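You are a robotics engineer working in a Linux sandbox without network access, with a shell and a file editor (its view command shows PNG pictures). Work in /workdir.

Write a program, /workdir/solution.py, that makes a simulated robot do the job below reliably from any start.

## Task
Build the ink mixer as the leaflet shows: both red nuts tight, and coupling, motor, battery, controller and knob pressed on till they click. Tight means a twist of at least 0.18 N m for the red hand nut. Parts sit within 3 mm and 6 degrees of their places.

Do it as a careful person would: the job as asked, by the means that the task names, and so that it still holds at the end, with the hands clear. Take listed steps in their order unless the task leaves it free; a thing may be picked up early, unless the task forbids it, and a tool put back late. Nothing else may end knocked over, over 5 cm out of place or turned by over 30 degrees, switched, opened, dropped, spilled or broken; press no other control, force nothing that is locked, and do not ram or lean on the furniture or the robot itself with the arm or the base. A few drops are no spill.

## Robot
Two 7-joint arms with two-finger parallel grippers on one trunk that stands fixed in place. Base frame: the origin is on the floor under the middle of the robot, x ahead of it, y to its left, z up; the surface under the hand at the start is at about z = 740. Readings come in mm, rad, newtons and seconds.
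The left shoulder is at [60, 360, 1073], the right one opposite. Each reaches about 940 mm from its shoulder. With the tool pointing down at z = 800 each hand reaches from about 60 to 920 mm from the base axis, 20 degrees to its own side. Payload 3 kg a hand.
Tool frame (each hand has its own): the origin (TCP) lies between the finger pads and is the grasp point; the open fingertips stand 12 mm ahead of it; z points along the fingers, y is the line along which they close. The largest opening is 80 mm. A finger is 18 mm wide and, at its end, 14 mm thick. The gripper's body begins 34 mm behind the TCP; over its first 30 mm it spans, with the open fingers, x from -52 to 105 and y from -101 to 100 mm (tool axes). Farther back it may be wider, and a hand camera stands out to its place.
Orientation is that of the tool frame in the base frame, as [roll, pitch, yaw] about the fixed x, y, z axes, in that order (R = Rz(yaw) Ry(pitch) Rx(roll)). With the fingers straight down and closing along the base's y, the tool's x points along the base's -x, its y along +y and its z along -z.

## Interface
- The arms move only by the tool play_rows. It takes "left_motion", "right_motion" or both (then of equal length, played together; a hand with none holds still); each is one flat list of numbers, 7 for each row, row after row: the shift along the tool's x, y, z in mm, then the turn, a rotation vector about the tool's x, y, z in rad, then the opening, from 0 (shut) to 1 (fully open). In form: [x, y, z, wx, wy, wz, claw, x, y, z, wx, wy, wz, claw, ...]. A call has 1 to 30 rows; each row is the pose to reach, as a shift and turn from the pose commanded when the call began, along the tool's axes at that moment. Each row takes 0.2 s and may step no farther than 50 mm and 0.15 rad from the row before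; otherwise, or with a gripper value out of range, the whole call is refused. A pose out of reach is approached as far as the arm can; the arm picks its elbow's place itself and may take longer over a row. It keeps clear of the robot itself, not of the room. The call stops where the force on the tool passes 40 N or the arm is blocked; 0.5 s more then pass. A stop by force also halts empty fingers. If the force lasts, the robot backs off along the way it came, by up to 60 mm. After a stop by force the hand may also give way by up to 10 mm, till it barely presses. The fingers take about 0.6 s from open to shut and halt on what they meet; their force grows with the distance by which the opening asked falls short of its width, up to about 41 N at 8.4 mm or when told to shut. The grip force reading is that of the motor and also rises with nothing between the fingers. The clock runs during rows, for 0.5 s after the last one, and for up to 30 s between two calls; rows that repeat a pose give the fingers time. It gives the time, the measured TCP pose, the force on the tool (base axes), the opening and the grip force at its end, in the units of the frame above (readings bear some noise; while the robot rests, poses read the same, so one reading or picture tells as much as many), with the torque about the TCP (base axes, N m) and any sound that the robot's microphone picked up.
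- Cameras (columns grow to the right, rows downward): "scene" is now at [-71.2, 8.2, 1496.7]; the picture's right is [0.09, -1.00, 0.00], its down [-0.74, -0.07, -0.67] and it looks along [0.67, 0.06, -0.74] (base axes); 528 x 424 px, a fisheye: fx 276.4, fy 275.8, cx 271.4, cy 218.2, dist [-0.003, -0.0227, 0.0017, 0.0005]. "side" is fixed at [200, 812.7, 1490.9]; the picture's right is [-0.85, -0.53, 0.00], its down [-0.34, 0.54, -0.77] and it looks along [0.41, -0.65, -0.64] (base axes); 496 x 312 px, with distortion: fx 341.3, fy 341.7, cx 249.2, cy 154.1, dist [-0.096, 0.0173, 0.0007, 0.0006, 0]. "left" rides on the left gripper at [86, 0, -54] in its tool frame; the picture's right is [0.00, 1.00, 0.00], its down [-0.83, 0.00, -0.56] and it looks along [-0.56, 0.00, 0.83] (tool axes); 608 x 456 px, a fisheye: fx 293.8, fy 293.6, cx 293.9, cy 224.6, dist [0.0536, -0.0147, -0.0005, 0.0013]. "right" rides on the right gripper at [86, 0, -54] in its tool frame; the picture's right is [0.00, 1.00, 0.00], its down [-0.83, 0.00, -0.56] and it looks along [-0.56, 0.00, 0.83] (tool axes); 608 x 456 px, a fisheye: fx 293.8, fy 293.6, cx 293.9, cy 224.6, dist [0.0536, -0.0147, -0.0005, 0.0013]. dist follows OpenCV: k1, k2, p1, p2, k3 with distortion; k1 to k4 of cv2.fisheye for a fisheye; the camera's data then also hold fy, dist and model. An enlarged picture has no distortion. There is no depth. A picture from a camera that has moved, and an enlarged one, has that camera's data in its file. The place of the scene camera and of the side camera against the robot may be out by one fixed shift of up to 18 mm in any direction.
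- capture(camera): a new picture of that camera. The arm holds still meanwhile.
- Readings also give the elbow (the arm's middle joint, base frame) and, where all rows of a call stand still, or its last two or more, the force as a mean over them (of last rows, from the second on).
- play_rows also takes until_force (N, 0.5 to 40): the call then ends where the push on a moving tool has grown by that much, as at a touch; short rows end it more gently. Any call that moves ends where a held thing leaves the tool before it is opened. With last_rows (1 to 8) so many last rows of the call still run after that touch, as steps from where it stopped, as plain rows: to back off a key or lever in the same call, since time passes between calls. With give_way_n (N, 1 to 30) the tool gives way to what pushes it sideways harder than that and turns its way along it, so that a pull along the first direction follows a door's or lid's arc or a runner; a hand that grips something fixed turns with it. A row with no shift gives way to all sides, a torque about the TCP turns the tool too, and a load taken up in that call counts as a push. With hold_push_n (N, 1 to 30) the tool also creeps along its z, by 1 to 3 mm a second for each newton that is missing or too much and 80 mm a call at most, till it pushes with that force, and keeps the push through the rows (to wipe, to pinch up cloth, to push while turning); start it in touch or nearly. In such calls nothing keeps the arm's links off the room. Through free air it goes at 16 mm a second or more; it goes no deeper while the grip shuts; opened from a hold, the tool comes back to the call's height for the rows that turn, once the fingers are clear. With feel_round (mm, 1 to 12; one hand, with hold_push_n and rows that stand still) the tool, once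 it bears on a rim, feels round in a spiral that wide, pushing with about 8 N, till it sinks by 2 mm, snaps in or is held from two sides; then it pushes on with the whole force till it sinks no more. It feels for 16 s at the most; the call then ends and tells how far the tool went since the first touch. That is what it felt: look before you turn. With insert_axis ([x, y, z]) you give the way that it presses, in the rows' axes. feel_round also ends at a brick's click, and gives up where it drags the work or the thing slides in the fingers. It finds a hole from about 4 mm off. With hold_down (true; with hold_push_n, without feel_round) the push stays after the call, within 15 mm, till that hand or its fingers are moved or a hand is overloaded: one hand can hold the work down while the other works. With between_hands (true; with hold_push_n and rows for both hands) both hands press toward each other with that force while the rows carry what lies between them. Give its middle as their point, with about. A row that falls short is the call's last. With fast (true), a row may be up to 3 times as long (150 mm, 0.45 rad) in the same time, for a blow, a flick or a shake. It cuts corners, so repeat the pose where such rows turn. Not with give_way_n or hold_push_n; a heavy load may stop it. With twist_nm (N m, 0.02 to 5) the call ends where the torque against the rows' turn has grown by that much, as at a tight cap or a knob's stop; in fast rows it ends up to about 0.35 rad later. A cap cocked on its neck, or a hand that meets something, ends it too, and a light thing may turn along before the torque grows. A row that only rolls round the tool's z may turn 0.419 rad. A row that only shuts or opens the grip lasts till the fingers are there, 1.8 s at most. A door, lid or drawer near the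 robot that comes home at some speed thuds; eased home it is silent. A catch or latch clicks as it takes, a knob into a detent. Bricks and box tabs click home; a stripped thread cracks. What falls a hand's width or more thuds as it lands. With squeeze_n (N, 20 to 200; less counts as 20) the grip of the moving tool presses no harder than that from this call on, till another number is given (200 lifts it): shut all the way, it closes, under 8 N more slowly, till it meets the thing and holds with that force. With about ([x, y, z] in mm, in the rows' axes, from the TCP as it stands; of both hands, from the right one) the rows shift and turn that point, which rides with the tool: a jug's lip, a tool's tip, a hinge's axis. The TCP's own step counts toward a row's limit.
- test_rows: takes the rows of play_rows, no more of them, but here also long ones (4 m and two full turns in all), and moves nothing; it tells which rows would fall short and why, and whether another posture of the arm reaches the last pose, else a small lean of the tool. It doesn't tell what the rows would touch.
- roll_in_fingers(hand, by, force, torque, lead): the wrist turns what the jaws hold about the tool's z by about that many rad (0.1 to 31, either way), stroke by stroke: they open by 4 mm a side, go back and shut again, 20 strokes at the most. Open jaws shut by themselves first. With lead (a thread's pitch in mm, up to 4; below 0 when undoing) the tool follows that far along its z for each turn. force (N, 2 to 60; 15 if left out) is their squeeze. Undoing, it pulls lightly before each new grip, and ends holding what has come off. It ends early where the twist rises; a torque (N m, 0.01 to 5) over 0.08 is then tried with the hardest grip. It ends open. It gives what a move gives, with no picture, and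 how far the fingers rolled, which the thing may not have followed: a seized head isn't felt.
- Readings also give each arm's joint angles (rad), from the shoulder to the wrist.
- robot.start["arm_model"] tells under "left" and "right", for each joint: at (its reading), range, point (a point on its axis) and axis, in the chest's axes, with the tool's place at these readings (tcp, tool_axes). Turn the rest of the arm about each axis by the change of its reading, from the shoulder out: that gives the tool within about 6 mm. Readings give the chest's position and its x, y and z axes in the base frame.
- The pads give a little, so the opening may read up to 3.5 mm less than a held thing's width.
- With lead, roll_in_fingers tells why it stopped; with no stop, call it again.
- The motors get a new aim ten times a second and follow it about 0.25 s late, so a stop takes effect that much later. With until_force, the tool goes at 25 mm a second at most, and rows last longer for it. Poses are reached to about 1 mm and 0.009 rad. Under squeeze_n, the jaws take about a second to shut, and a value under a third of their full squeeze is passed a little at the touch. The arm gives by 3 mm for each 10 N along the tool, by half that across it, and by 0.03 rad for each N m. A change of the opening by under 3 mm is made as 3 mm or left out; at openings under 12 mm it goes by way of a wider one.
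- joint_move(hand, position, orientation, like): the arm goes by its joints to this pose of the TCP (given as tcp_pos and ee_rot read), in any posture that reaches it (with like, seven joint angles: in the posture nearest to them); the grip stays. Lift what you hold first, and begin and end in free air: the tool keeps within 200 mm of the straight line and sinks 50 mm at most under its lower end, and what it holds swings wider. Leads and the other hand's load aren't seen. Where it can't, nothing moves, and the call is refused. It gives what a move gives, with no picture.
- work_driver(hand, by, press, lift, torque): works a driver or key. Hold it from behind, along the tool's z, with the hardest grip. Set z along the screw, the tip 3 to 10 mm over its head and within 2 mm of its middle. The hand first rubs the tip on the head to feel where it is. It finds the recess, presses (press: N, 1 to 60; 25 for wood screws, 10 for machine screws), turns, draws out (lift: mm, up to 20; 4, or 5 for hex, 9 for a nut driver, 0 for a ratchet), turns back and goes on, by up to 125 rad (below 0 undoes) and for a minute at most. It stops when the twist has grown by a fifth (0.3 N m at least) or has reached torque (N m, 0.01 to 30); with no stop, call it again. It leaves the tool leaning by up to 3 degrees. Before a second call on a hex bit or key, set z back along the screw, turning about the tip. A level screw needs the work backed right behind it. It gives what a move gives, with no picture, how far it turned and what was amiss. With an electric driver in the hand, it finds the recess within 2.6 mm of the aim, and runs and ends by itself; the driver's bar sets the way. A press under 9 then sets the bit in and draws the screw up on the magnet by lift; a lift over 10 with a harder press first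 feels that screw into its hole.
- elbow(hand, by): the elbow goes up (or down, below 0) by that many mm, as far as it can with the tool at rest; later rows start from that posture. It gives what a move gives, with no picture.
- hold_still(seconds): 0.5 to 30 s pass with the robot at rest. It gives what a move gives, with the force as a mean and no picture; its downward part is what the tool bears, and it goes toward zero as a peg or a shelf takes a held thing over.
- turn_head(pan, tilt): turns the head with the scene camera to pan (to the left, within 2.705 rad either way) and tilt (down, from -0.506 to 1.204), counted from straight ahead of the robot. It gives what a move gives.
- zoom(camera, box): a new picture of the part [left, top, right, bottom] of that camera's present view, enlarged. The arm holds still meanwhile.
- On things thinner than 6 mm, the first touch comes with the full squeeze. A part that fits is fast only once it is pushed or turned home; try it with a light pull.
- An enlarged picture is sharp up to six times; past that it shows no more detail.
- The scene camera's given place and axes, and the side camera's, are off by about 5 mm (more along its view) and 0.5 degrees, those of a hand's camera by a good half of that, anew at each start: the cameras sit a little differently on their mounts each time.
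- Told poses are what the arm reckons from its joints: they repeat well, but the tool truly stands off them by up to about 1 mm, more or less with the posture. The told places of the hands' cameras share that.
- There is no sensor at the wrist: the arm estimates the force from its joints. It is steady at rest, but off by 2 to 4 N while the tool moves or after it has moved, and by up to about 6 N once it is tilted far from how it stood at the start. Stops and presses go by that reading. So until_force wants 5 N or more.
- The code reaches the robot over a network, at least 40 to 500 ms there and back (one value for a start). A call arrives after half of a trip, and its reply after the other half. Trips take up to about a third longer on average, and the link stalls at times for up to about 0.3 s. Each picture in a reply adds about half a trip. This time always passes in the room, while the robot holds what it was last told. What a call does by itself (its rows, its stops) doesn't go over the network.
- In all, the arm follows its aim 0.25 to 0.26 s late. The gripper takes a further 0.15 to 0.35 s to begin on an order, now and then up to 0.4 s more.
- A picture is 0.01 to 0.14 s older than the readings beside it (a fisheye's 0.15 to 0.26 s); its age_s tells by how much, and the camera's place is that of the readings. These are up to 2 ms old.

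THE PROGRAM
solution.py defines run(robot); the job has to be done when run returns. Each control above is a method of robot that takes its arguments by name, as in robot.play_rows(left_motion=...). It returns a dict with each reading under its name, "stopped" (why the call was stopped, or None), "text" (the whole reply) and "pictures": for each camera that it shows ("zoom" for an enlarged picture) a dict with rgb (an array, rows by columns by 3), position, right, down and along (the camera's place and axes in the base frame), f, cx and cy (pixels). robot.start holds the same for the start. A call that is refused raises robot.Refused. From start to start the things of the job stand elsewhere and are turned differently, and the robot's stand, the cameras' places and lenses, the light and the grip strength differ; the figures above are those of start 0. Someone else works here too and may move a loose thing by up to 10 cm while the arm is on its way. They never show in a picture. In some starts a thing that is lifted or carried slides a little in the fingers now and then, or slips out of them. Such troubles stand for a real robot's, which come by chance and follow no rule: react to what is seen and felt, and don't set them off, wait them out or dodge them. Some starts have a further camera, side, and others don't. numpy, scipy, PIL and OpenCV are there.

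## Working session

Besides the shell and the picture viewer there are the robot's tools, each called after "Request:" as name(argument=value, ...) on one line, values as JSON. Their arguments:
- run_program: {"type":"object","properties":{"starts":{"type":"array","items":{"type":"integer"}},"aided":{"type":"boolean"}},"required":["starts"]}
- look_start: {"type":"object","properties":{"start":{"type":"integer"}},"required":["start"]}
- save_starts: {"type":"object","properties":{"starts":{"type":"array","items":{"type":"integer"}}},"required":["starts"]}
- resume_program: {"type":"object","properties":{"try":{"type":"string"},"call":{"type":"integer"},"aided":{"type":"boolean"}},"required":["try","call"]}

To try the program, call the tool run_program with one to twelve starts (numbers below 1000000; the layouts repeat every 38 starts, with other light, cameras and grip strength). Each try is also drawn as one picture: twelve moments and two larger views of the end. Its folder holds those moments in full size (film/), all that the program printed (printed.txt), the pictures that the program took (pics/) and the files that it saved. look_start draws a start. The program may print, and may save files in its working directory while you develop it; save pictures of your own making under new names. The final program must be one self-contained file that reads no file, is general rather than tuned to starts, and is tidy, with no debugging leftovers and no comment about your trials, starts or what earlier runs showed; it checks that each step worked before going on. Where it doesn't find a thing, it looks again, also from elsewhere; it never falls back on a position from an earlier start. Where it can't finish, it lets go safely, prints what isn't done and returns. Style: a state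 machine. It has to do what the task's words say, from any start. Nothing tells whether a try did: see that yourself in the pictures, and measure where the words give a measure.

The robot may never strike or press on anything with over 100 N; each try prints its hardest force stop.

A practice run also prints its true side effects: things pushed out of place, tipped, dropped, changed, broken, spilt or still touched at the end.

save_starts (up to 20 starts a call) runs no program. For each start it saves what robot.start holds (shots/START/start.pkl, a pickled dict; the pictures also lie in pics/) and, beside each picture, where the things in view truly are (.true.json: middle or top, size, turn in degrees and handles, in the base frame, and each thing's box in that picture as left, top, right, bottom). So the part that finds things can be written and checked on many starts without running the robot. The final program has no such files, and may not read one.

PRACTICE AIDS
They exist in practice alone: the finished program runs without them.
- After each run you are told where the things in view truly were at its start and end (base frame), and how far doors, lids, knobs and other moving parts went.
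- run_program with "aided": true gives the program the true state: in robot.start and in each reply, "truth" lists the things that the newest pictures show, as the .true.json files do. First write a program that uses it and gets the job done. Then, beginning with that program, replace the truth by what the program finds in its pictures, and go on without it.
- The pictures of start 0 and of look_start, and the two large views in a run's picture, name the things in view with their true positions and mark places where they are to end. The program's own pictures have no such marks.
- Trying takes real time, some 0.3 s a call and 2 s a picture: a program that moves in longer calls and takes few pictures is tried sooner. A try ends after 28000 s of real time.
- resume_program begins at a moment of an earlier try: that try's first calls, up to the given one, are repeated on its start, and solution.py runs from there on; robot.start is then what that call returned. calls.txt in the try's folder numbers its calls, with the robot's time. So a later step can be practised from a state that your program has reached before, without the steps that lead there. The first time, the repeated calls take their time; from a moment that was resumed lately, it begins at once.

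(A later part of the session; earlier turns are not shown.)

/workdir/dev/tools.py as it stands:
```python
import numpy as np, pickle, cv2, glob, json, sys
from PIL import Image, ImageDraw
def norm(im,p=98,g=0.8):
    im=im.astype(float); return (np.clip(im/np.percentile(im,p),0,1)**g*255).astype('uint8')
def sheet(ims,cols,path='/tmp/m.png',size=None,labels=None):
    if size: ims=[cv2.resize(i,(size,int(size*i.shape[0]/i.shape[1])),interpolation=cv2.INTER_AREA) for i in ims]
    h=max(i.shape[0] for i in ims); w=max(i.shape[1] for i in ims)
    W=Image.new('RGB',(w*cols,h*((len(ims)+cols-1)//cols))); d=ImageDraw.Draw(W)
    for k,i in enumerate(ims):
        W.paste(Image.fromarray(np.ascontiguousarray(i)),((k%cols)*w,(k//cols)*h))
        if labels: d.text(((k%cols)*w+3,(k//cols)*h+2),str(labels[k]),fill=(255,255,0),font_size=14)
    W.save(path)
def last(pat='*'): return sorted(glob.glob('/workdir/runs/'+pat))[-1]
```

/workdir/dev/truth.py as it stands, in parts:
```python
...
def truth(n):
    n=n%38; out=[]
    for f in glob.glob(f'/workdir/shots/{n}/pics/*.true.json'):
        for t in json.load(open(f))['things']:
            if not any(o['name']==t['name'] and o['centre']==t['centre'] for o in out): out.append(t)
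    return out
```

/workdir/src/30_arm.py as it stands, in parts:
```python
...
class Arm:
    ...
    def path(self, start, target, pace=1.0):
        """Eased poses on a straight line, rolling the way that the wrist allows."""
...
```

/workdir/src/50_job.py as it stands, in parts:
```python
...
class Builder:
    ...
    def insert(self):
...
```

```bash
cd /workdir && cat src/10_shapes*; cat dev/sum.py dev/lg.sh; python3 dev/sum.py 022; ls runs | tail -12; nproc; free -g
```

```text
# ------------------------------------------------------------------ shapes

def spiral(count):
    """Directions spread evenly over the sphere."""
    z, angle = (np.arange(count) + 0.5) * 2 / count - 1, np.arange(count) * 2.39996
    return np.c_[np.sqrt(1 - z * z) * np.cos(angle), np.sqrt(1 - z * z) * np.sin(angle), z]


SIGHTS = spiral(300)


class Solid:
    """An upright prism: round for one size, square-cornered for two, with a like hole.

    lobes is (count, depth) for a wavy outline. Edges are rounded by bevel.
    """

    def __init__(self, size, z, hole=None, at=(0, 0), bevel=0.5, lobes=None, seen=True):
        self.round = np.isscalar(size)
        self.half = np.array(size, float) / 2
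        self.hole = None if hole is None else np.array(hole, float) / 2
        self.low, self.high = z
        self.at = np.array(at, float)
        self.bevel, self.lobes, self.seen = bevel, lobes, seen

    def outline(self, half, lobes, spacing):
        """Points round a cross-section, with their outward normals."""
        if self.round:
            count, depth = lobes or (0, 0)
            steps = max(16, int(2 * np.pi * half / spacing))
            angle = (np.arange(steps) + 0.5) * 2 * np.pi / steps
            radius = half - depth * (1 - np.cos(count * angle)) / 2
            normal = angle + np.arctan(depth * count * np.sin(count * angle) / 2 / radius)
            return (radius[:, None] * np.c_[np.cos(angle), np.sin(angle)],
                    np.c_[np.cos(normal), np.sin(normal)])
        points, normals = [], []
        for axis in (0, 1):
            steps = max(2, int(2 * half[1 - axis] / spacing))
            along = (np.arange(steps) + 0.5) * 2 / steps - 1
            for side in (-1, 1):
                normal = side * np.eye(2)[axis]
                points.append((normal + np.outer(along, np.eye(2)[1 - axis])) * half)
                normals.append(np.tile(normal, (steps, 1)))
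        return np.vstack(points), np.vstack(normals)

    def creases(self, spacing):
        """Rows of a point on an edge, the normals of its two faces and its rounding."""
        rows = []
        for half, lobes, out in ((self.half, self.lobes, 1), (self.hole, None, -1)):
            if half is None:
                continue
            points, normals = self.outline(half, lobes, spacing)
            for z, face in ((self.low, -1), (self.high, 1)):
                rows += [(*(p + self.at), z, *(out * n), 0, 0, 0, face, self.bevel)
                         for p, n in zip(points, normals)]
        if not self.round:
            rows += [(*(self.at + self.half * (x, y)), z, x, 0, 0, 0, y, 0, self.bevel)
                     for z in self.heights(spacing) for x in (-1, 1) for y in (-1, 1)]
        return rows

    def flanks(self, spacing):
        """Rows of a point on the axis and a signed radius: a round wall's two contours."""
        if not self.round or self.lobes:
            return []
        return [(*self.at, z, side * self.half) for z in self.heights(spacing) for side in (-1, 1)]

    def heights(self, spacing):
        steps = max(1, int((self.high - self.low) / spacing))
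        return self.low + (np.arange(steps) + 0.5) * (self.high - self.low) / steps

    def sideways(self, flat, half):
        if self.round:
            return np.hypot(flat[..., 0], flat[..., 1]) - half
        x, y = np.abs(flat[..., 0]) - half[0], np.abs(flat[..., 1]) - half[1]
        return np.where((x > 0) & (y > 0), np.hypot(x, y), np.maximum(x, y))

    def distance(self, points):
        """How far points are outside the solid; negative inside."""
        flat = points[..., :2] - self.at
        side = self.sideways(flat, self.half)
        if self.hole is not None:
            side = np.maximum(side, -self.sideways(flat, self.hole))
        end = np.maximum(self.low - points[..., 2], points[..., 2] - self.high)
        return np.where((side > 0) & (end > 0), np.hypot(side, end), np.maximum(side, end))

    def skin(self, spacing):
        """Points all over the solid's surface."""
        half = self.half * np.ones(2)
        spans = [(-half[0], half[0]), (-half[1], half[1]), (self.low, self.high)]
        grid = np.meshgrid(*[np.linspace(a, b, 2 + int((b - a) / spacing)) for a, b in spans])
        points = np.stack(grid, -1).reshape(-1, 3) + (*self.at, 0)
        return points[np.abs(self.distance(points) + 0.3 * spacing * self.round) <= 0.5 * spacing]

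    def hides(self, points, eye, grow):
        """Whether the solid, grown by some mm, stands between each point and the eye."""
        start = points - (*self.at, 0)
        ray = eye - points + 1e-9
        first, last = np.zeros(len(points)), np.ones(len(points))
        slabs = [(2, self.low - grow, self.high + grow)]
        if self.round:
            radius = self.half + grow - (self.lobes[1] if self.lobes else 0)
            square = dot(ray[:, :2], ray[:, :2])
            middle = -dot(start[:, :2], ray[:, :2]) / square
            span = middle ** 2 - (dot(start[:, :2], start[:, :2]) - radius ** 2) / square
            span = np.sign(span) * np.sqrt(np.abs(span))
            first, last = np.maximum(first, middle - span), np.minimum(last, middle + span)
        else:
            slabs += [(axis, -self.half[axis] - grow, self.half[axis] + grow) for axis in (0, 1)]
        for axis, low, high in slabs:
            a, b = (low - start[:, axis]) / ray[:, axis], (high - start[:, axis]) / ray[:, axis]
            first, last = np.maximum(first, np.minimum(a, b)), np.minimum(last, np.maximum(a, b))
        hidden = first < last
        if self.hole is not None:
            walls = [self.sideways(start + ray * t[:, None], self.hole - grow) for t in (first, last)]
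            hidden &= np.maximum(*walls) > 0
        return hidden


class Shape:
    """A rigid thing made of solids, with sample points along its edges.

    mouths are the rims of drilled holes, as (x, y, z, diameter).
    """

    def __init__(self, *solids, mouths=(), spacing=1.5):
        self.solids, self.spacing = solids, spacing
        seen = [solid for solid in solids if solid.seen]
        creases = []
        for solid in seen:
            rows = np.array(solid.creases(spacing))
            point, a, b = rows[:, :3], 0.1 * rows[:, 3:6], 0.1 * rows[:, 6:9]
            beside_a, beside_b, across = (
                sum((other.distance(point + step) < 0 for other in solids if other is not solid), np.zeros(len(rows))) > 0
                for step in (a - b, b - a, a + b))
            creases.append(rows[np.where(across, ~(beside_a & beside_b), ~(beside_a | beside_b))])
        for x, y, z, diameter in mouths:
            points, normals = Solid(diameter, (0, z)).outline(diameter / 2, None, spacing)
            creases.append([(*(p + (x, y)), z, *-n, 0, 0, 0, 1, 0.5) for p, n in zip(points, normals)])
        self.creases = np.vstack(creases)
        self.flanks = np.array([row for solid in seen for row in solid.flanks(spacing)]).reshape(-1, 4)
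        self.points = np.array([(*(p + solid.at), z) for solid in solids
                                for p in solid.outline(solid.half, None, 5.0)[0]
                                for z in np.linspace(solid.low, solid.high, 2 + int((solid.high - solid.low) / 9))])
        self.centre = (self.points.min(0) + self.points.max(0)) / 2
        self.radius = length(self.points - self.centre).max()
        random = np.random.default_rng(0).uniform(self.points.min(0), self.points.max(0), (4000, 3))
        self.inside = random[np.argsort(self.distance(random).clip(-2), kind="stable")[:12]]

    @cached_property
    def skin(self):
        return np.vstack([solid.skin(1.4) for solid in self.solids])

    @cached_property
    def sketches(self):
        """For each of the SIGHTS, a few edge points with their directions."""
        sketches = []
        for sight in SIGHTS:
            points, along, contour = self.edges(self.centre + (250 + self.radius) * sight)
            total = np.cumsum(length(np.cross(along, sight)) * np.where(contour, 1, 0.5))
            sketches.append(np.c_[points, along][np.searchsorted(total, (np.arange(48) + 0.5) / 48 * total[-1])])
        return np.array(sketches, np.float32)

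    def distance(self, points):
        return np.min([solid.distance(points) for solid in self.solids], axis=0)

    def hides(self, points, eye, grow):
        return np.any([solid.hides(points, eye, grow) for solid in self.solids], axis=0)

    def edges(self, eye):
        """The edges seen from an eye: points, directions and whether each bounds a surface."""
        corner, a, b, bevel = np.split(self.creases, (3, 6, 9), axis=1)
        sight = unit(eye - corner)
        faces_a, faces_b = dot(a, sight) > 0, dot(b, sight) > 0
        along, contour = np.cross(a, b), faces_a != faces_b
        out = unit(np.cross(along, sight))
        out = np.where(contour[:, None], out * np.sign(dot(out, a + b))[:, None], (a + b) * np.sqrt(0.5))
        front = faces_a | faces_b
        axis, radius = self.flanks[:, :3], self.flanks[:, 3:]
        away = length((eye - axis)[:, :2])[:, None] + 1e-9
        toward = (eye - axis) * (1, 1, 0) / away
        near = np.minimum(np.abs(radius) / away, 1)
        flank = axis + np.abs(radius) * near * toward + radius * np.sqrt(1 - near ** 2) * np.cross(UP, toward)
        points = np.vstack([(corner + bevel * (out - a - b))[front], flank])
        along = np.vstack([along[front], np.tile(UP, (len(flank), 1))])
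        contour = np.r_[contour[front], np.ones(len(flank), bool)]
        free = ~self.hides(points + 0.3 * unit(eye - points), eye, -0.55)
        return points[free], along[free], contour[free]



class Group:
    """Several (shape, frame) that move as one, as a shape in the first one's frame."""

    spacing = 2.5

    def __init__(self, members):
        self.members = [(shape, inverse(members[0][1]) @ frame) for shape, frame in members]
        self.centre, self.radius = members[0][0].centre, members[0][0].radius

    def edges(self, eye):
        edges = []
        for shape, frame in self.members:
            points, along, contour = shape.edges(local(frame, eye))
            points, free = place(frame, points), np.ones(len(points), bool)
            for other, there in self.members:
                if there is not frame:
                    free &= ~other.hides(local(there, points + 0.5 * unit(eye - points)), local(there, eye), -0.55)
            edges.append((points[free], along[free] @ frame[:3, :3].T, contour[free]))
        return [np.concatenate(column) for column in zip(*edges)]
"""sum.py RUN...: states in short and whatever was out of the ordinary"""
import sys,glob,re
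for pat in sys.argv[1:]:
  for run in sorted(glob.glob(f'/workdir/runs/{pat}*')):
    try: L=open(run+'/log.txt').read().splitlines()
    except FileNotFoundError: print(run,'no log'); continue
    out=[]; cur=''; n=0
    for l in L:
        m=re.match(r'\[(\d+)\] t(\d+) (\w+) ?(\w*)',l)
        if m:
            n,t,s,p=m.groups()
            if s=='locate' and p!=cur: cur=p; out.append(f'{p[:4]}@{n}')
            if s=='set_down': out.append('S')
            elif s not in('locate','plan','pick','carry','insert','release','check','next_step','press','screw','survey','tune_cameras','review'): out.append(f'{s.upper()}@{n}')
            if s=='carry' and last=='insert': out.append(f'RETRY@{n}')
            if s=='locate' and last=='check': out.append(f'BAD@{n}')
            last=s; continue
        if 'feel_=' in l: out.append('f')
        if 'TRAVEL SHORT' in l: out.append('short'+re.search(r'miss (\d+)',l)[1])
        for key,tag in(('leant on','LEANT'),('REFUSED','REFUSED'),('NO PLAN','NOPLAN'),('left the tool','SLIP'),('blocked','BLOCKED'),('passed 40','FORCE')):
            if key in l: out.append(tag)
        m=re.search(r'heard: ([^|]*)',l)
        if m and m[1].strip()!='snap': out.append('heard:'+m[1].strip())
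        m=re.search(r'measure_hold.* d\[(.*?)\] rot\[(.*?)\]',l)
        if m:
            d=max(abs(float(x)) for x in m[1].split(',')); r=max(abs(float(x)) for x in m[2].split(','))
            if d>2.5 or r>60: out.append(f'slid{d:.0f}/{r:.0f}')
        if re.search(r'(measure_hold|track_mixer).*False',l): out.append(l.split()[0][:5]+'False')
    err=open(run+'/printed.txt').read().strip().splitlines()[-1:] 
    print(run.split('/')[-1],f't{t}',' '.join(out),err or '')
#!/bin/bash
# lg.sh RUN FROM TO : the log between two call numbers, in short
awk -v a=$2 -v b=$3 'match($0,/^\[[0-9]+\]/){n=substr($0,2,RLENGTH-2)+0} n>=a && n<b' /workdir/runs/$1/log.txt | grep -v "until=10 at [^|]*w[0-9.]* $\|squee\|by=[0-9.]* at\|\] t[0-9]* \(plan\|pick\|release\|next_step\)" | sed 's/ (left hand)//;s/ (right hand)//;s/the twist at the wrist rose to the torque asked for/TWIST/;s/the \(left\|right\) tool went since the first touch/went/;s/hand=[a-z]* //;s/it sank and bears again, or is held from two sides/SANK/;s/^ *//' | cut -c1-${4:-190}
022_start1 t2219 DRAW_STAND@27 beak@44 SEARCH@51 padd@94 lid@116 spac@145 brid@188 bush@210 nut@235 slid2/68 f BAD@270 f coup@303 moto@325 S batt@366 S f cont@415 S S S S S S S S S S S S S S GIVE_UP@780 FINISH@780 ['Not done: controller, knob']
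022_start2 t1788 DRAW_STAND@27 beak@56 SEARCH@65 padd@109 lid@130 spac@153 brid@197 bush@220 nut@245 BAD@276 UNSCREW@286 f f coup@337 f moto@362 S batt@409 NOPLAN MAKE_ROOM@419 NOPLAN MAKE_ROOM@423 NOPLAN MAKE_ROOM@427 NOPLAN GIVE_UP@431 FINISH@431 ['Not done: battery, controller, knob']
022_start3 t1485 DRAW_STAND@27 trackFalse DRAW_STAND@69 beak@89 padd@124 lid@145 spac@167 SLIP heard:thud short113 PUT_BACK@181 DROPPED@181 SEARCH@181 f f brid@237 SLIP short381 PUT_BACK@250 DROPPED@250 SEARCH@250 bush@279 nut@305 slid2/101 f BAD@366 coup@374 moto@398 S SLIP short344 PUT_BACK@410 DROPPED@410 SEARCH@410 S batt@459 NOPLAN MAKE_ROOM@465 NOPLAN MAKE_ROOM@469 NOPLAN MAKE_ROOM@473 NOPLAN GIVE_UP@477 FINISH@477 ['Not done: battery, controller, knob']
022_start6 t1381 DRAW_STAND@27 beak@52 padd@82 lid@104 spac@128 f brid@174 bush@197 nut@222 f f coup@277 moto@301 S batt@348 S f cont@398 knob@430 FINISH@460 
014_start0
015_start0
016_start0
017_start0
018_start0
019_start0
020_start0
021_start0
022_start1
022_start2
022_start3
022_start6
2
               total        used        free      shared  buff/cache   available
Mem:               3           0           3           0           0           3
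Swap:              0           0           0
```

```bash
cd /workdir && ls -t dev | head -40; cat dev/truth.py; cat dev/viz.py | head -70; ls shots | head -50 | tr '\n' ' '; grep -l stand_route dev/*.py
```

```text
dims3.py
rec.py
lg.sh
sum.py
hook.py
ed.py
x5.py
x4.py
x3.py
dims2.py
mk.sh
m11.py
m12.py
m8.py
m7.py
m10.py
bk.sh
viz.py
m9.py
m6.py
truth.py
e3.py
m5.py
m4.py
m3.py
m2.py
e2.py
e1.py
dims.py
m1.py
x2.py
tools.py
x1.py
xlib.py
import json,glob
def truth(n):
    n=n%38; out=[]
    for f in glob.glob(f'/workdir/shots/{n}/pics/*.true.json'):
        for t in json.load(open(f))['things']:
            if not any(o['name']==t['name'] and o['centre']==t['centre'] for o in out): out.append(t)
    return out
import sys; sys.path.insert(0,'/workdir/dev')
from tools import *
def load(*names):
    g={}
    for f in sorted(glob.glob('/workdir/src/*.py')):
        if not names or any(f.split('/')[-1].startswith(n) for n in names):
            exec(compile(open(f).read(),f,'exec'),g)
    return g
G=load(); globals().update({k:v for k,v in G.items() if not k.startswith('__')})
def draw(pic,items,size=None,crop=None,others=(),gain=True):
    im=norm(pic.rgb,99.5,.75) if gain else pic.rgb.copy()
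    k=1;o=np.zeros(2)
    if crop is not None:
        P,half=crop; c=pic.pixels(np.asarray(P,float)); h=half*pic.scale(P); k=(size or 400)/(2*h); o=c-h
        im=cv2.warpAffine(pic.rgb,np.array([[k,0,-k*o[0]],[0,k,-k*o[1]]]),(size or 400,size or 400),flags=cv2.INTER_CUBIC)
        im=norm(np.maximum(im,1),99.5,.75)
    im=np.ascontiguousarray(im)
    for sh,fr in items:
        p,a,c=sh.edges(local(fr,pic.eye)); p=place(fr,p); s=pic.shows(p,others)
        for u,cc in zip((pic.pixels(p)[s]-o)*k,c[s]):
            cv2.circle(im,(int(u[0]*16),int(u[1]*16)),20,(255,0,255) if cc else (0,255,255),-1,cv2.LINE_AA,4)
    return im
KIND={'stand':'stand','beaker':'beaker','paddle':'paddle','lid':'lid','tube':'spacer','bridge':'bridge','bush':'bush','nut':'nut','coupling':'coupling','motor':'motor','pack':'battery','controller':'controller','knob':'knob'}
def kind(t): return KIND.get(t['name'].split()[-1])
def true_frame(t,sh):
    R=turn('z',np.radians(t['yaw']))
    return shift(*t['centre'])@R@shift(*-sh.centre)
from truth import truth
def survey(run):
    out=pickle.load(open(run+'/out.pkl','rb')); M={'left':Camera(),'right':Camera()}; P=[]
    for side,d,T,w in out:
        f=shift(y=w/2); P.append(Picture(d,M[side],[(FINGER,T@f),(FINGER,T@turn('z',np.pi)@f),(PALM,T)]))
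    for c in M.values(): c.grey=np.median(np.vstack([p.ratios[p.clear][::7] for p in P if p.camera is c]),0)-np.float32((.19,.21))
    return P
SHAPES={k:v.shape for k,v in KINDS.items()}
def num(run): return int(run.split('start')[-1])
0 1 10 11 12 13 14 15 16 17 18 19 2 20 21 22 23 24 25 26 27 28 29 3 30 31 32 33 34 35 36 37 4 5 6 7 8 9 dev/m11.py
```

```bash
cd /workdir && cat dev/m11.py; cat dev/m12.py | head -40; python3 -c "
import sys; sys.path.insert(0,'dev')
from truth import truth
for t in truth(1): print(t)
" | cut -c1-220; ls runs | tr '\n' ' '
```

```text
import sys,time; sys.path.insert(0,'/workdir/dev')
from viz import *
def world(n):
    st=pickle.load(open(f'shots/{n}/start.pkl','rb'))
    class R: start=st
    L=Link(R); arms=[Arm(L,s) for s in('left','right')]
    f=f'/tmp/bench{n}.pkl'
    steps=leaflet(); B=Bench([Thing(s.name) for s in steps])
    try: d=pickle.load(open(f,'rb'))
    except FileNotFoundError:
        B.read_survey(survey(f'runs/010_start{n}')); d=(B.clutter,B.top,B.stand.frame,[(t.name,t.frame) for t in B.fixtures],[p.frame for p in B.parts]); pickle.dump(d,open(f,'wb'))
    B.clutter,B.top,B.stand.frame=d[:3]; B.fixtures=[Thing(*t) for t in d[3]]
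    for p,fr in zip(B.parts,d[4]): p.frame=fr
    return B,arms,steps
def show(m,part):
    if not m: return 'NONE'
    T=part.frame@m.grasp; E=m.goal@m.grasp; g=m.grasp
    return '%s w%d z%.0f tilt %.0f->%.0f lean %.0f->%.0f at %s'%(m.arm.side[0],m.grip.width,g[2,3],tilt_of(T)*np.sign(T[2,0]),tilt_of(E)*np.sign(E[2,0]),np.degrees(lean(part.frame)),np.degrees(lean(m.goal)),m.goal[:2,3].round())
if __name__=='__main__':
  for n in map(int,sys.argv[1:]):
    B,arms,steps=world(n); Pl=Planner(B,arms); print('start',n,B.stand.frame[:2,3].round())
    for t in B.fixtures: t.frame[2,3]=740
    for p in B.parts: p.frame=shift(z=-(p.points[:,2]-B.relief(*B.parts).at(p.points)).min())@p.frame
    r=Pl.stand_route()
    if r: B.stand.frame=r[1][-1]@inverse(r[1][0])@B.stand.frame; print(' route',r[0].side,len(r[1]),tilt_of(r[1][0]).round(),B.stand.frame[:2,3].round())
    for s,p in zip(steps,B.parts):
        s.part=p; seat=B.stand.frame@pose(s.seat); txt=''; t0=time.time()
        for k in range(4):
            m=Pl.to_seat(s,seat)
            if m: txt+=' SEAT '+show(m,p); break
            m=Pl.to_free_spot(p,seat); txt+=' STAGE '+show(m,p)
            if not m: break
            c=place(m.goal,p.shape.centre); a=lean(m.goal)
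            if a<.5: p.frame=pose((c[0],c[1],B.relief(p).at(c)),swing(m.goal[:3,2],UP)@m.goal[:3,:3])
            else: p.frame=m.goal
        p.frame=shift(z=-s.drop)@m.goal if m else seat; p.fitted=True
        if 'STAGE' in txt or tilt_of(m.goal@m.grasp)>17: print('  ',p.name,'%.1fs'%(time.time()-t0),txt,flush=True)
import sys; sys.path.insert(0,'/workdir/dev')
from m11 import *
n=int(sys.argv[1]); k=int(sys.argv[2])
B,arms,steps=world(n); Pl=Planner(B,arms); B.stand.frame[0,3]=600
for s,p in list(zip(steps,B.parts))[:k]: p.frame=B.stand.frame@pose(s.seat)
p=B.parts[k]; print(p.name,p.middle,np.degrees(lean(p.frame)),p.points[:,2].min())
H=Pl.holds(p,range(-180,180,6) if lean(p.frame)>.6 else range(-36,37,6),0); r=B.relief().grown(2)
print(len(H)); out=[]
for h in H:
    T=p.frame@h.grasps; ok=np.isfinite(h.costs); room=r.room(T[ok],hand_skin(min(80,h.grip.width+18)))
    out.append((room.max(),tilt_of(T[ok][room.argmax()])*np.sign(T[ok][room.argmax()][2,0]),tilt_of(h.grasps[0]),h.grasps[0][2,3],h,T[ok][room.argmax()]))
for o in [o for o in out if o[2]<75][:int(sys.argv[3])]:
    pts=hand_skin(min(80,o[4].grip.width+18)); q=place(o[5],pts); w=(q[:,2]-r.at(q)).argmin()
    print('room %.1f tilt %.0f inpart %.0f z %.0f'%o[:4],pts[w].round(),r.at(q[w]).round(),[a.burden(o[5][None],np.zeros(1)).round(1) for a in arms])
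h=B.relief().heights; im=cv2.applyColorMap((np.sqrt(np.clip(h-740,0,270)/270)*255).astype('uint8'),cv2.COLORMAP_TURBO)[...,::-1]; im[~B.top]//=2
sheet([im[::-1,::-1]],1)
{'name': 'mixer stand', 'centre': [726.0, 158.0, 801.0], 'size': [210.0, 150.0, 123.0], 'yaw': 92.0, 'tilt': 0, 'foot_top_z': [740.0, 863.0], 'box': [249, 129, 324, 202]}
{'name': 'mixing beaker', 'centre': [830.0, 550.0, 783.0], 'size': [56.0, 56.0, 70.0], 'yaw': -90.0, 'tilt': 0, 'foot_top_z': [748.0, 818.0], 'box': [370, 96, 393, 120]}
{'name': 'stirring paddle', 'centre': [732.0, 521.0, 806.0], 'size': [46.0, 46.0, 116.0], 'yaw': -47.0, 'tilt': 0, 'foot_top_z': [748.0, 864.0], 'box': [348, 81, 363, 109]}
{'name': 'splash lid', 'centre': [730.0, 349.0, 756.0], 'size': [58.0, 58.0, 16.0], 'yaw': 26.0, 'tilt': 0, 'foot_top_z': [748.0, 764.0], 'box': [316, 122, 333, 137]}
{'name': 'spacer tube', 'centre': [737.0, 440.0, 792.0], 'size': [24.0, 24.0, 88.0], 'yaw': -176.0, 'tilt': 0, 'foot_top_z': [748.0, 836.0], 'box': [337, 99, 350, 120]}
{'name': 'spacer tube', 'centre': [731.0, 599.0, 792.0], 'size': [24.0, 24.0, 88.0], 'yaw': 96.0, 'tilt': 0, 'foot_top_z': [748.0, 836.0], 'box': [360, 75, 374, 95]}
{'name': 'mixer bridge', 'centre': [798.0, -77.0, 756.0], 'size': [186.0, 152.0, 17.0], 'yaw': 85.0, 'tilt': 0, 'foot_top_z': [748.0, 765.0], 'box': [226, 206, 281, 259]}
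{'name': 'shaft bush', 'centre': [657.0, 576.0, 756.0], 'size': [28.0, 28.0, 17.0], 'yaw': -52.0, 'tilt': 0, 'foot_top_z': [748.0, 765.0], 'box': [340, 80, 348, 88]}
{'name': 'red hand nut', 'centre': [569.0, 70.0, 749.0], 'size': [28.0, 28.0, 18.0], 'yaw': -83.0, 'tilt': 0, 'foot_top_z': [740.0, 758.0], 'box': [230, 148, 240, 157]}
{'name': 'red hand nut', 'centre': [562.0, -141.0, 757.0], 'size': [28.0, 28.0, 18.0], 'yaw': 149.0, 'tilt': 0, 'foot_top_z': [748.0, 766.0], 'box': [179, 187, 189, 197]}
{'name': 'drive coupling', 'centre': [485.0, 422.0, 749.0], 'size': [24.0, 24.0, 19.0], 'yaw': 133.0, 'tilt': 0, 'foot_top_z': [740.0, 759.0], 'box': [281, 80, 288, 88]}
{'name': 'mixer motor', 'centre': [577.0, 281.0, 764.0], 'size': [48.0, 48.0, 84.0], 'yaw': -10.0, 'tilt': 90, 'foot_top_z': [740.0, 788.0], 'box': [266, 103, 290, 128]}
{'name': 'battery pack', 'centre': [681.0, -281.0, 763.0], 'size': [50.0, 30.0, 40.0], 'yaw': 2.0, 'tilt': 90, 'foot_top_z': [748.0, 778.0], 'box': [162, 238, 186, 263]}
{'name': 'speed controller', 'centre': [674.0, -37.0, 763.0], 'size': [40.0, 30.0, 31.0], 'yaw': -74.0, 'tilt': 0, 'foot_top_z': [748.0, 779.0], 'box': [226, 184, 241, 202]}
{'name': 'speed knob', 'centre': [665.0, -190.0, 757.0], 'size': [24.0, 24.0, 18.0], 'yaw': -147.0, 'tilt': 0, 'foot_top_z': [748.0, 766.0], 'box': [190, 221, 199, 230]}
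{'name': 'mixer parts board', 'centre': [729.0, -133.0, 744.0], 'size': [300.0, 340.0, 8.0], 'yaw': -90.0, 'tilt': 0, 'foot_top_z': [740.0, 748.0], 'box': [148, 162, 301, 311]}
003_start0 004_start0 005_start0 006_start0 007_start0 008_start0 009_start11 009_start2 009_start4 010_start13 010_start14 010_start16 010_start17 010_start22 010_start23 010_start24 010_start26 010_start28 010_start33 010_start36 010_start37 011_start0 012_start0 013_start0 014_start0 015_start0 016_start0 017_start0 018_start0 019_start0 020_start0 021_start0 022_start1 022_start2 022_start3 022_start6 
```

```bash
cd /workdir && grep -h "track_mixer" runs/022_*/log.txt | grep -o "sh[0-9.]*" | sort | uniq -c | tr '\n' ' '; echo; dev/lg.sh 022_start3 27 89 | cut -c1-170; grep -n "passed 40\|40 N" runs/022_start2/log.txt | cut -c1-260; grep -n "40 N\|force" runs/022_start2/calls.txt | head -5 | cut -c1-200
```

```text
      1 sh0.33       1 sh0.40       1 sh0.55       1 sh0.57       1 sh0.58       2 sh0.60       1 sh0.61       5 sh0.62       2 sh0.63       3 sh0.64       7 sh0.65       4 sh0.66       1 sh0.67       3 sh0.68       2 sh0.69       3 sh0.70       7 sh0.71       9 sh0.72      11 sh0.73       9 sh0.74       5 sh0.75       7 sh0.76       9 sh0.77       4 sh0.78       4 sh0.79       4 sh0.80       2 sh0.81       2 sh0.82       1 sh0.83       1 sh0.84       1 sh0.85 
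[27] t59 draw_stand 
track_mixer [31] True sh0.80 d[0.9, 0.1, 0.5] rot[-1.0, -0.0, 1.0]
track_mixer [38] True sh0.40 d[-0.5, -0.0, 0.7] rot[-3.0, 2.0, 36.0]
[38] t117 tune_cameras 
track_mixer [42, 46, 49, 55, 57, 60] False sh0.33 d[0.0, 0.0, 0.0] rot[-0.0, -0.0, -0.0]
mounts [([-0.1, 1.1, 3.2], [6.0, -0.0, -1.0]), ([-0.5, 2.0, 1.5], [-4.0, 1.0, -7.0])] stand [537.5, 218.6, 740.0]
[69] t204 draw_stand 
[69] t204 tune_cameras 
track_mixer [73, 75, 78, 84, 86, 89] True sh0.71 d[-0.1, -0.2, 0.3] rot[-0.0, -1.0, 4.0]
mounts [([-0.2, 1.0, 3.3], [6.0, -1.0, -2.0]), ([-0.9, 2.2, 1.8], [-2.0, 1.0, -4.0])] stand [537.3, 218.4, 740.3]
8:     #34 l  at [740.3, 93.2, 768.1] F[-2.0, -1.0, 2.0] w25.0 row 1 (left hand): the force on the tool passed its limit at 40 N (the readings are from after the stop)
276:     #381 r  at [502.0, 352.2, 801.2] F[0.0, -1.0, -1.0] w58.3 row 1 (right hand): the force on the tool passed its limit at 40 N (the readings are from after the stop)
```

```bash
cd /workdir && awk '{ if (match($0,/F\[[^]]*\]/)) { s=substr($0,RSTART+2,RLENGTH-3); n=split(s,a,","); m=sqrt(a[1]^2+a[2]^2+a[3]^2); if (m>17) print FILENAME, $0 } }' runs/022_start2/log.txt | cut -c1-250 | head -30; grep -i "stop" runs/022_start2/log.txt | cut -c1-200 | head
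```

```text
     #34 l  at [740.3, 93.2, 768.1] F[-2.0, -1.0, 2.0] w25.0 row 1 (left hand): the force on the tool passed its limit at 40 N (the readings are from after the stop)
     #268 r hand=right by=31 lead=1.25 torqu=0.3 at [639.8, 73.7, 871.6] F[2.0, 0.0, -0.0] w43.4 fingers rolled: 2.234 | strokes: 3 | stopped: the twist at the wrist rose to the torque asked for
     #289 l hand=left by=-31 lead=-1.25 force=40 at [639.3, 73.0, 886.5] F[0.0, -2.0, 1.0] w27.5 fingers rolled: -9.425 | strokes: 4 | stopped: it has come off its thread and is still held
     #301 l hand=left by=31 lead=1.25 torqu=0.3 at [639.3, 73.1, 876.0] F[-0.0, -3.0, 0.0] w43.7 fingers rolled: 3.63 | strokes: 5 | stopped: the twist at the wrist rose to the torque asked for
     #331 r hand=right by=31 lead=1.25 torqu=0.3 at [497.7, 123.9, 866.1] F[-1.0, -2.0, -2.0] w43.4 fingers rolled: 4.52 | strokes: 4 | stopped: the twist at the wrist rose to the torque asked for
     #381 r  at [502.0, 352.2, 801.2] F[0.0, -1.0, -1.0] w58.3 row 1 (right hand): the force on the tool passed its limit at 40 N (the readings are from after the stop)
```

```bash
cd /workdir; sed -n 1,16p runs/022_start2/log.txt | cut -c1-220; sed -n 266,282p runs/022_start2/log.txt | cut -c1-220; sed -n 28,38p runs/022_start2/calls.txt | cut -c1-200; ls runs/022_start2 runs/022_start2/film | head -40
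```

```text
[0] t0 survey 
     read_survey [3, 5, 7, 9, 11, 13, 16, 18, 20, 22, 24, 27] True
     found bea(822,522 L0) pad(809,426 L0) lid(710,370 L2) spa(631,489 L1) spa(754,534 L1) bri(805,-149 L0) bus(652,580 L6) nut(598,-90 L1) nut(593,-373 L4) cou(494,435 L4) mot(516,294 L90) bat(715,-332 L90) con(693,-175
     mounts [([1.9, 1.1, 1.8], [-1.0, 2.0, 3.0]), ([2.8, 0.0, -5.1], [-4.0, -0.0, -1.0])] stand [731.5, 96.2, 739.9]
[27] t65 draw_stand 
     track_mixer [31] True sh0.80 d[-0.3, -0.1, -0.6] rot[-2.0, -0.0, 1.0]
     #33 l until=10 at [740.9, 94.1, 767.8] F[-1.0, -1.0, 1.0] w14.4 
     #34 l  at [740.3, 93.2, 768.1] F[-2.0, -1.0, 2.0] w25.0 row 1 (left hand): the force on the tool passed its limit at 40 N (the readings are from after the stop)
     track_mixer [38] True sh0.77 d[1.8, 0.9, 0.3] rot[2.0, -1.0, -108.0]
[38] t124 tune_cameras 
     track_mixer [42, 44, 47, 51, 53, 56] True sh0.60 d[0.2, -0.1, 0.1] rot[2.0, 0.0, 2.0]
     mounts [([1.7, 1.3, 1.5], [-1.0, 2.0, 4.0]), ([1.7, -0.7, -5.2], [-6.0, 2.0, 0.0])] stand [569.0, 98.9, 739.8]
[56] t180 next_step 
[56] t180 locate beaker
     #61 l hand=left by=34.25188074278344 at [825.6, 523.6, 870.5] F[0.0, 0.0, -1.0] w79.9 
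     recognise [59, 63] [821.5, 521.0, 747.4] L0.1 sh0.39 ev-9 sc0.27 rival [819.2, 520.8, 814.2] L178.3 sh0.34 ev-30 sc0.24
     STAGE right w48 z58 tilt 36->-48 lean 90->6 to [496.0, 348.0]
[367] t1628 pick motor
     #370 r hand=right by=29.997782637187356 at [500.3, 295.0, 905.3] F[1.0, 0.0, 0.0] w65.9 
     #373 r until=10 at [499.9, 295.5, 774.4] F[-1.0, -0.0, 0.0] w65.9 
     #374 r until=10 at [500.2, 295.2, 763.1] F[-0.0, -2.0, -0.0] w65.9 
     #375 r squee=200 at [500.1, 295.4, 763.3] F[-0.0, -2.0, 0.0] w46.4 
[376] t1652 set_down motor
     measure_hold [378] True sh0.70 d[0.5, -0.1, -0.5] rot[-0.0, -33.0, 0.0]
     #379 r until=8 at [502.8, 351.3, 805.0] F[1.0, 0.0, -3.0] w46.4 
     #380 r until=5 at [501.8, 352.1, 800.7] F[2.0, -0.0, -3.0] w46.4 row 7 (right hand): TOUCH
     #381 r  at [502.0, 352.2, 801.2] F[0.0, -1.0, -1.0] w58.3 row 1 (right hand): the force on the tool passed its limit at 40 N (the readings are from after the stop)
[382] t1666 locate motor
     #388 l hand=left by=28.938825829979805 at [500.1, 351.1, 873.1] F[-1.0, -0.0, 1.0] w79.9 
     recognise [386, 390] [496.5, 349.0, 740.5] L0.0 sh0.73 ev481 sc0.47 rival [496.5, 349.6, 820.1] L179.7 sh0.41 ev9 sc0.25
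[390] t1688 plan motor
     SEAT left w48 z53 tilt -0->0 lean 0->0 to [578.0, 95.0]
[390] t1688 pick motor
28 101.0 s play_rows
29 106.7 s play_rows
30 109.0 s play_rows
31 109.3 s zoom
32 111.4 s play_rows
33 113.8 s play_rows
34 115.2 s play_rows
35 119.8 s play_rows
36 121.9 s play_rows
37 124.2 s play_rows
38 124.5 s zoom
runs/022_start2:
calls.txt
dev.pkl
film
film.png
log.txt
pics
printed.txt
solution.py

runs/022_start2/film:
00_0s.png
01_41s.png
02_120s.png
03_180s.png
04_267s.png
05_371s.png
06_466s.png
07_654s.png
08_1056s.png
09_1325s.png
10_1620s.png
11_1797s.png
```

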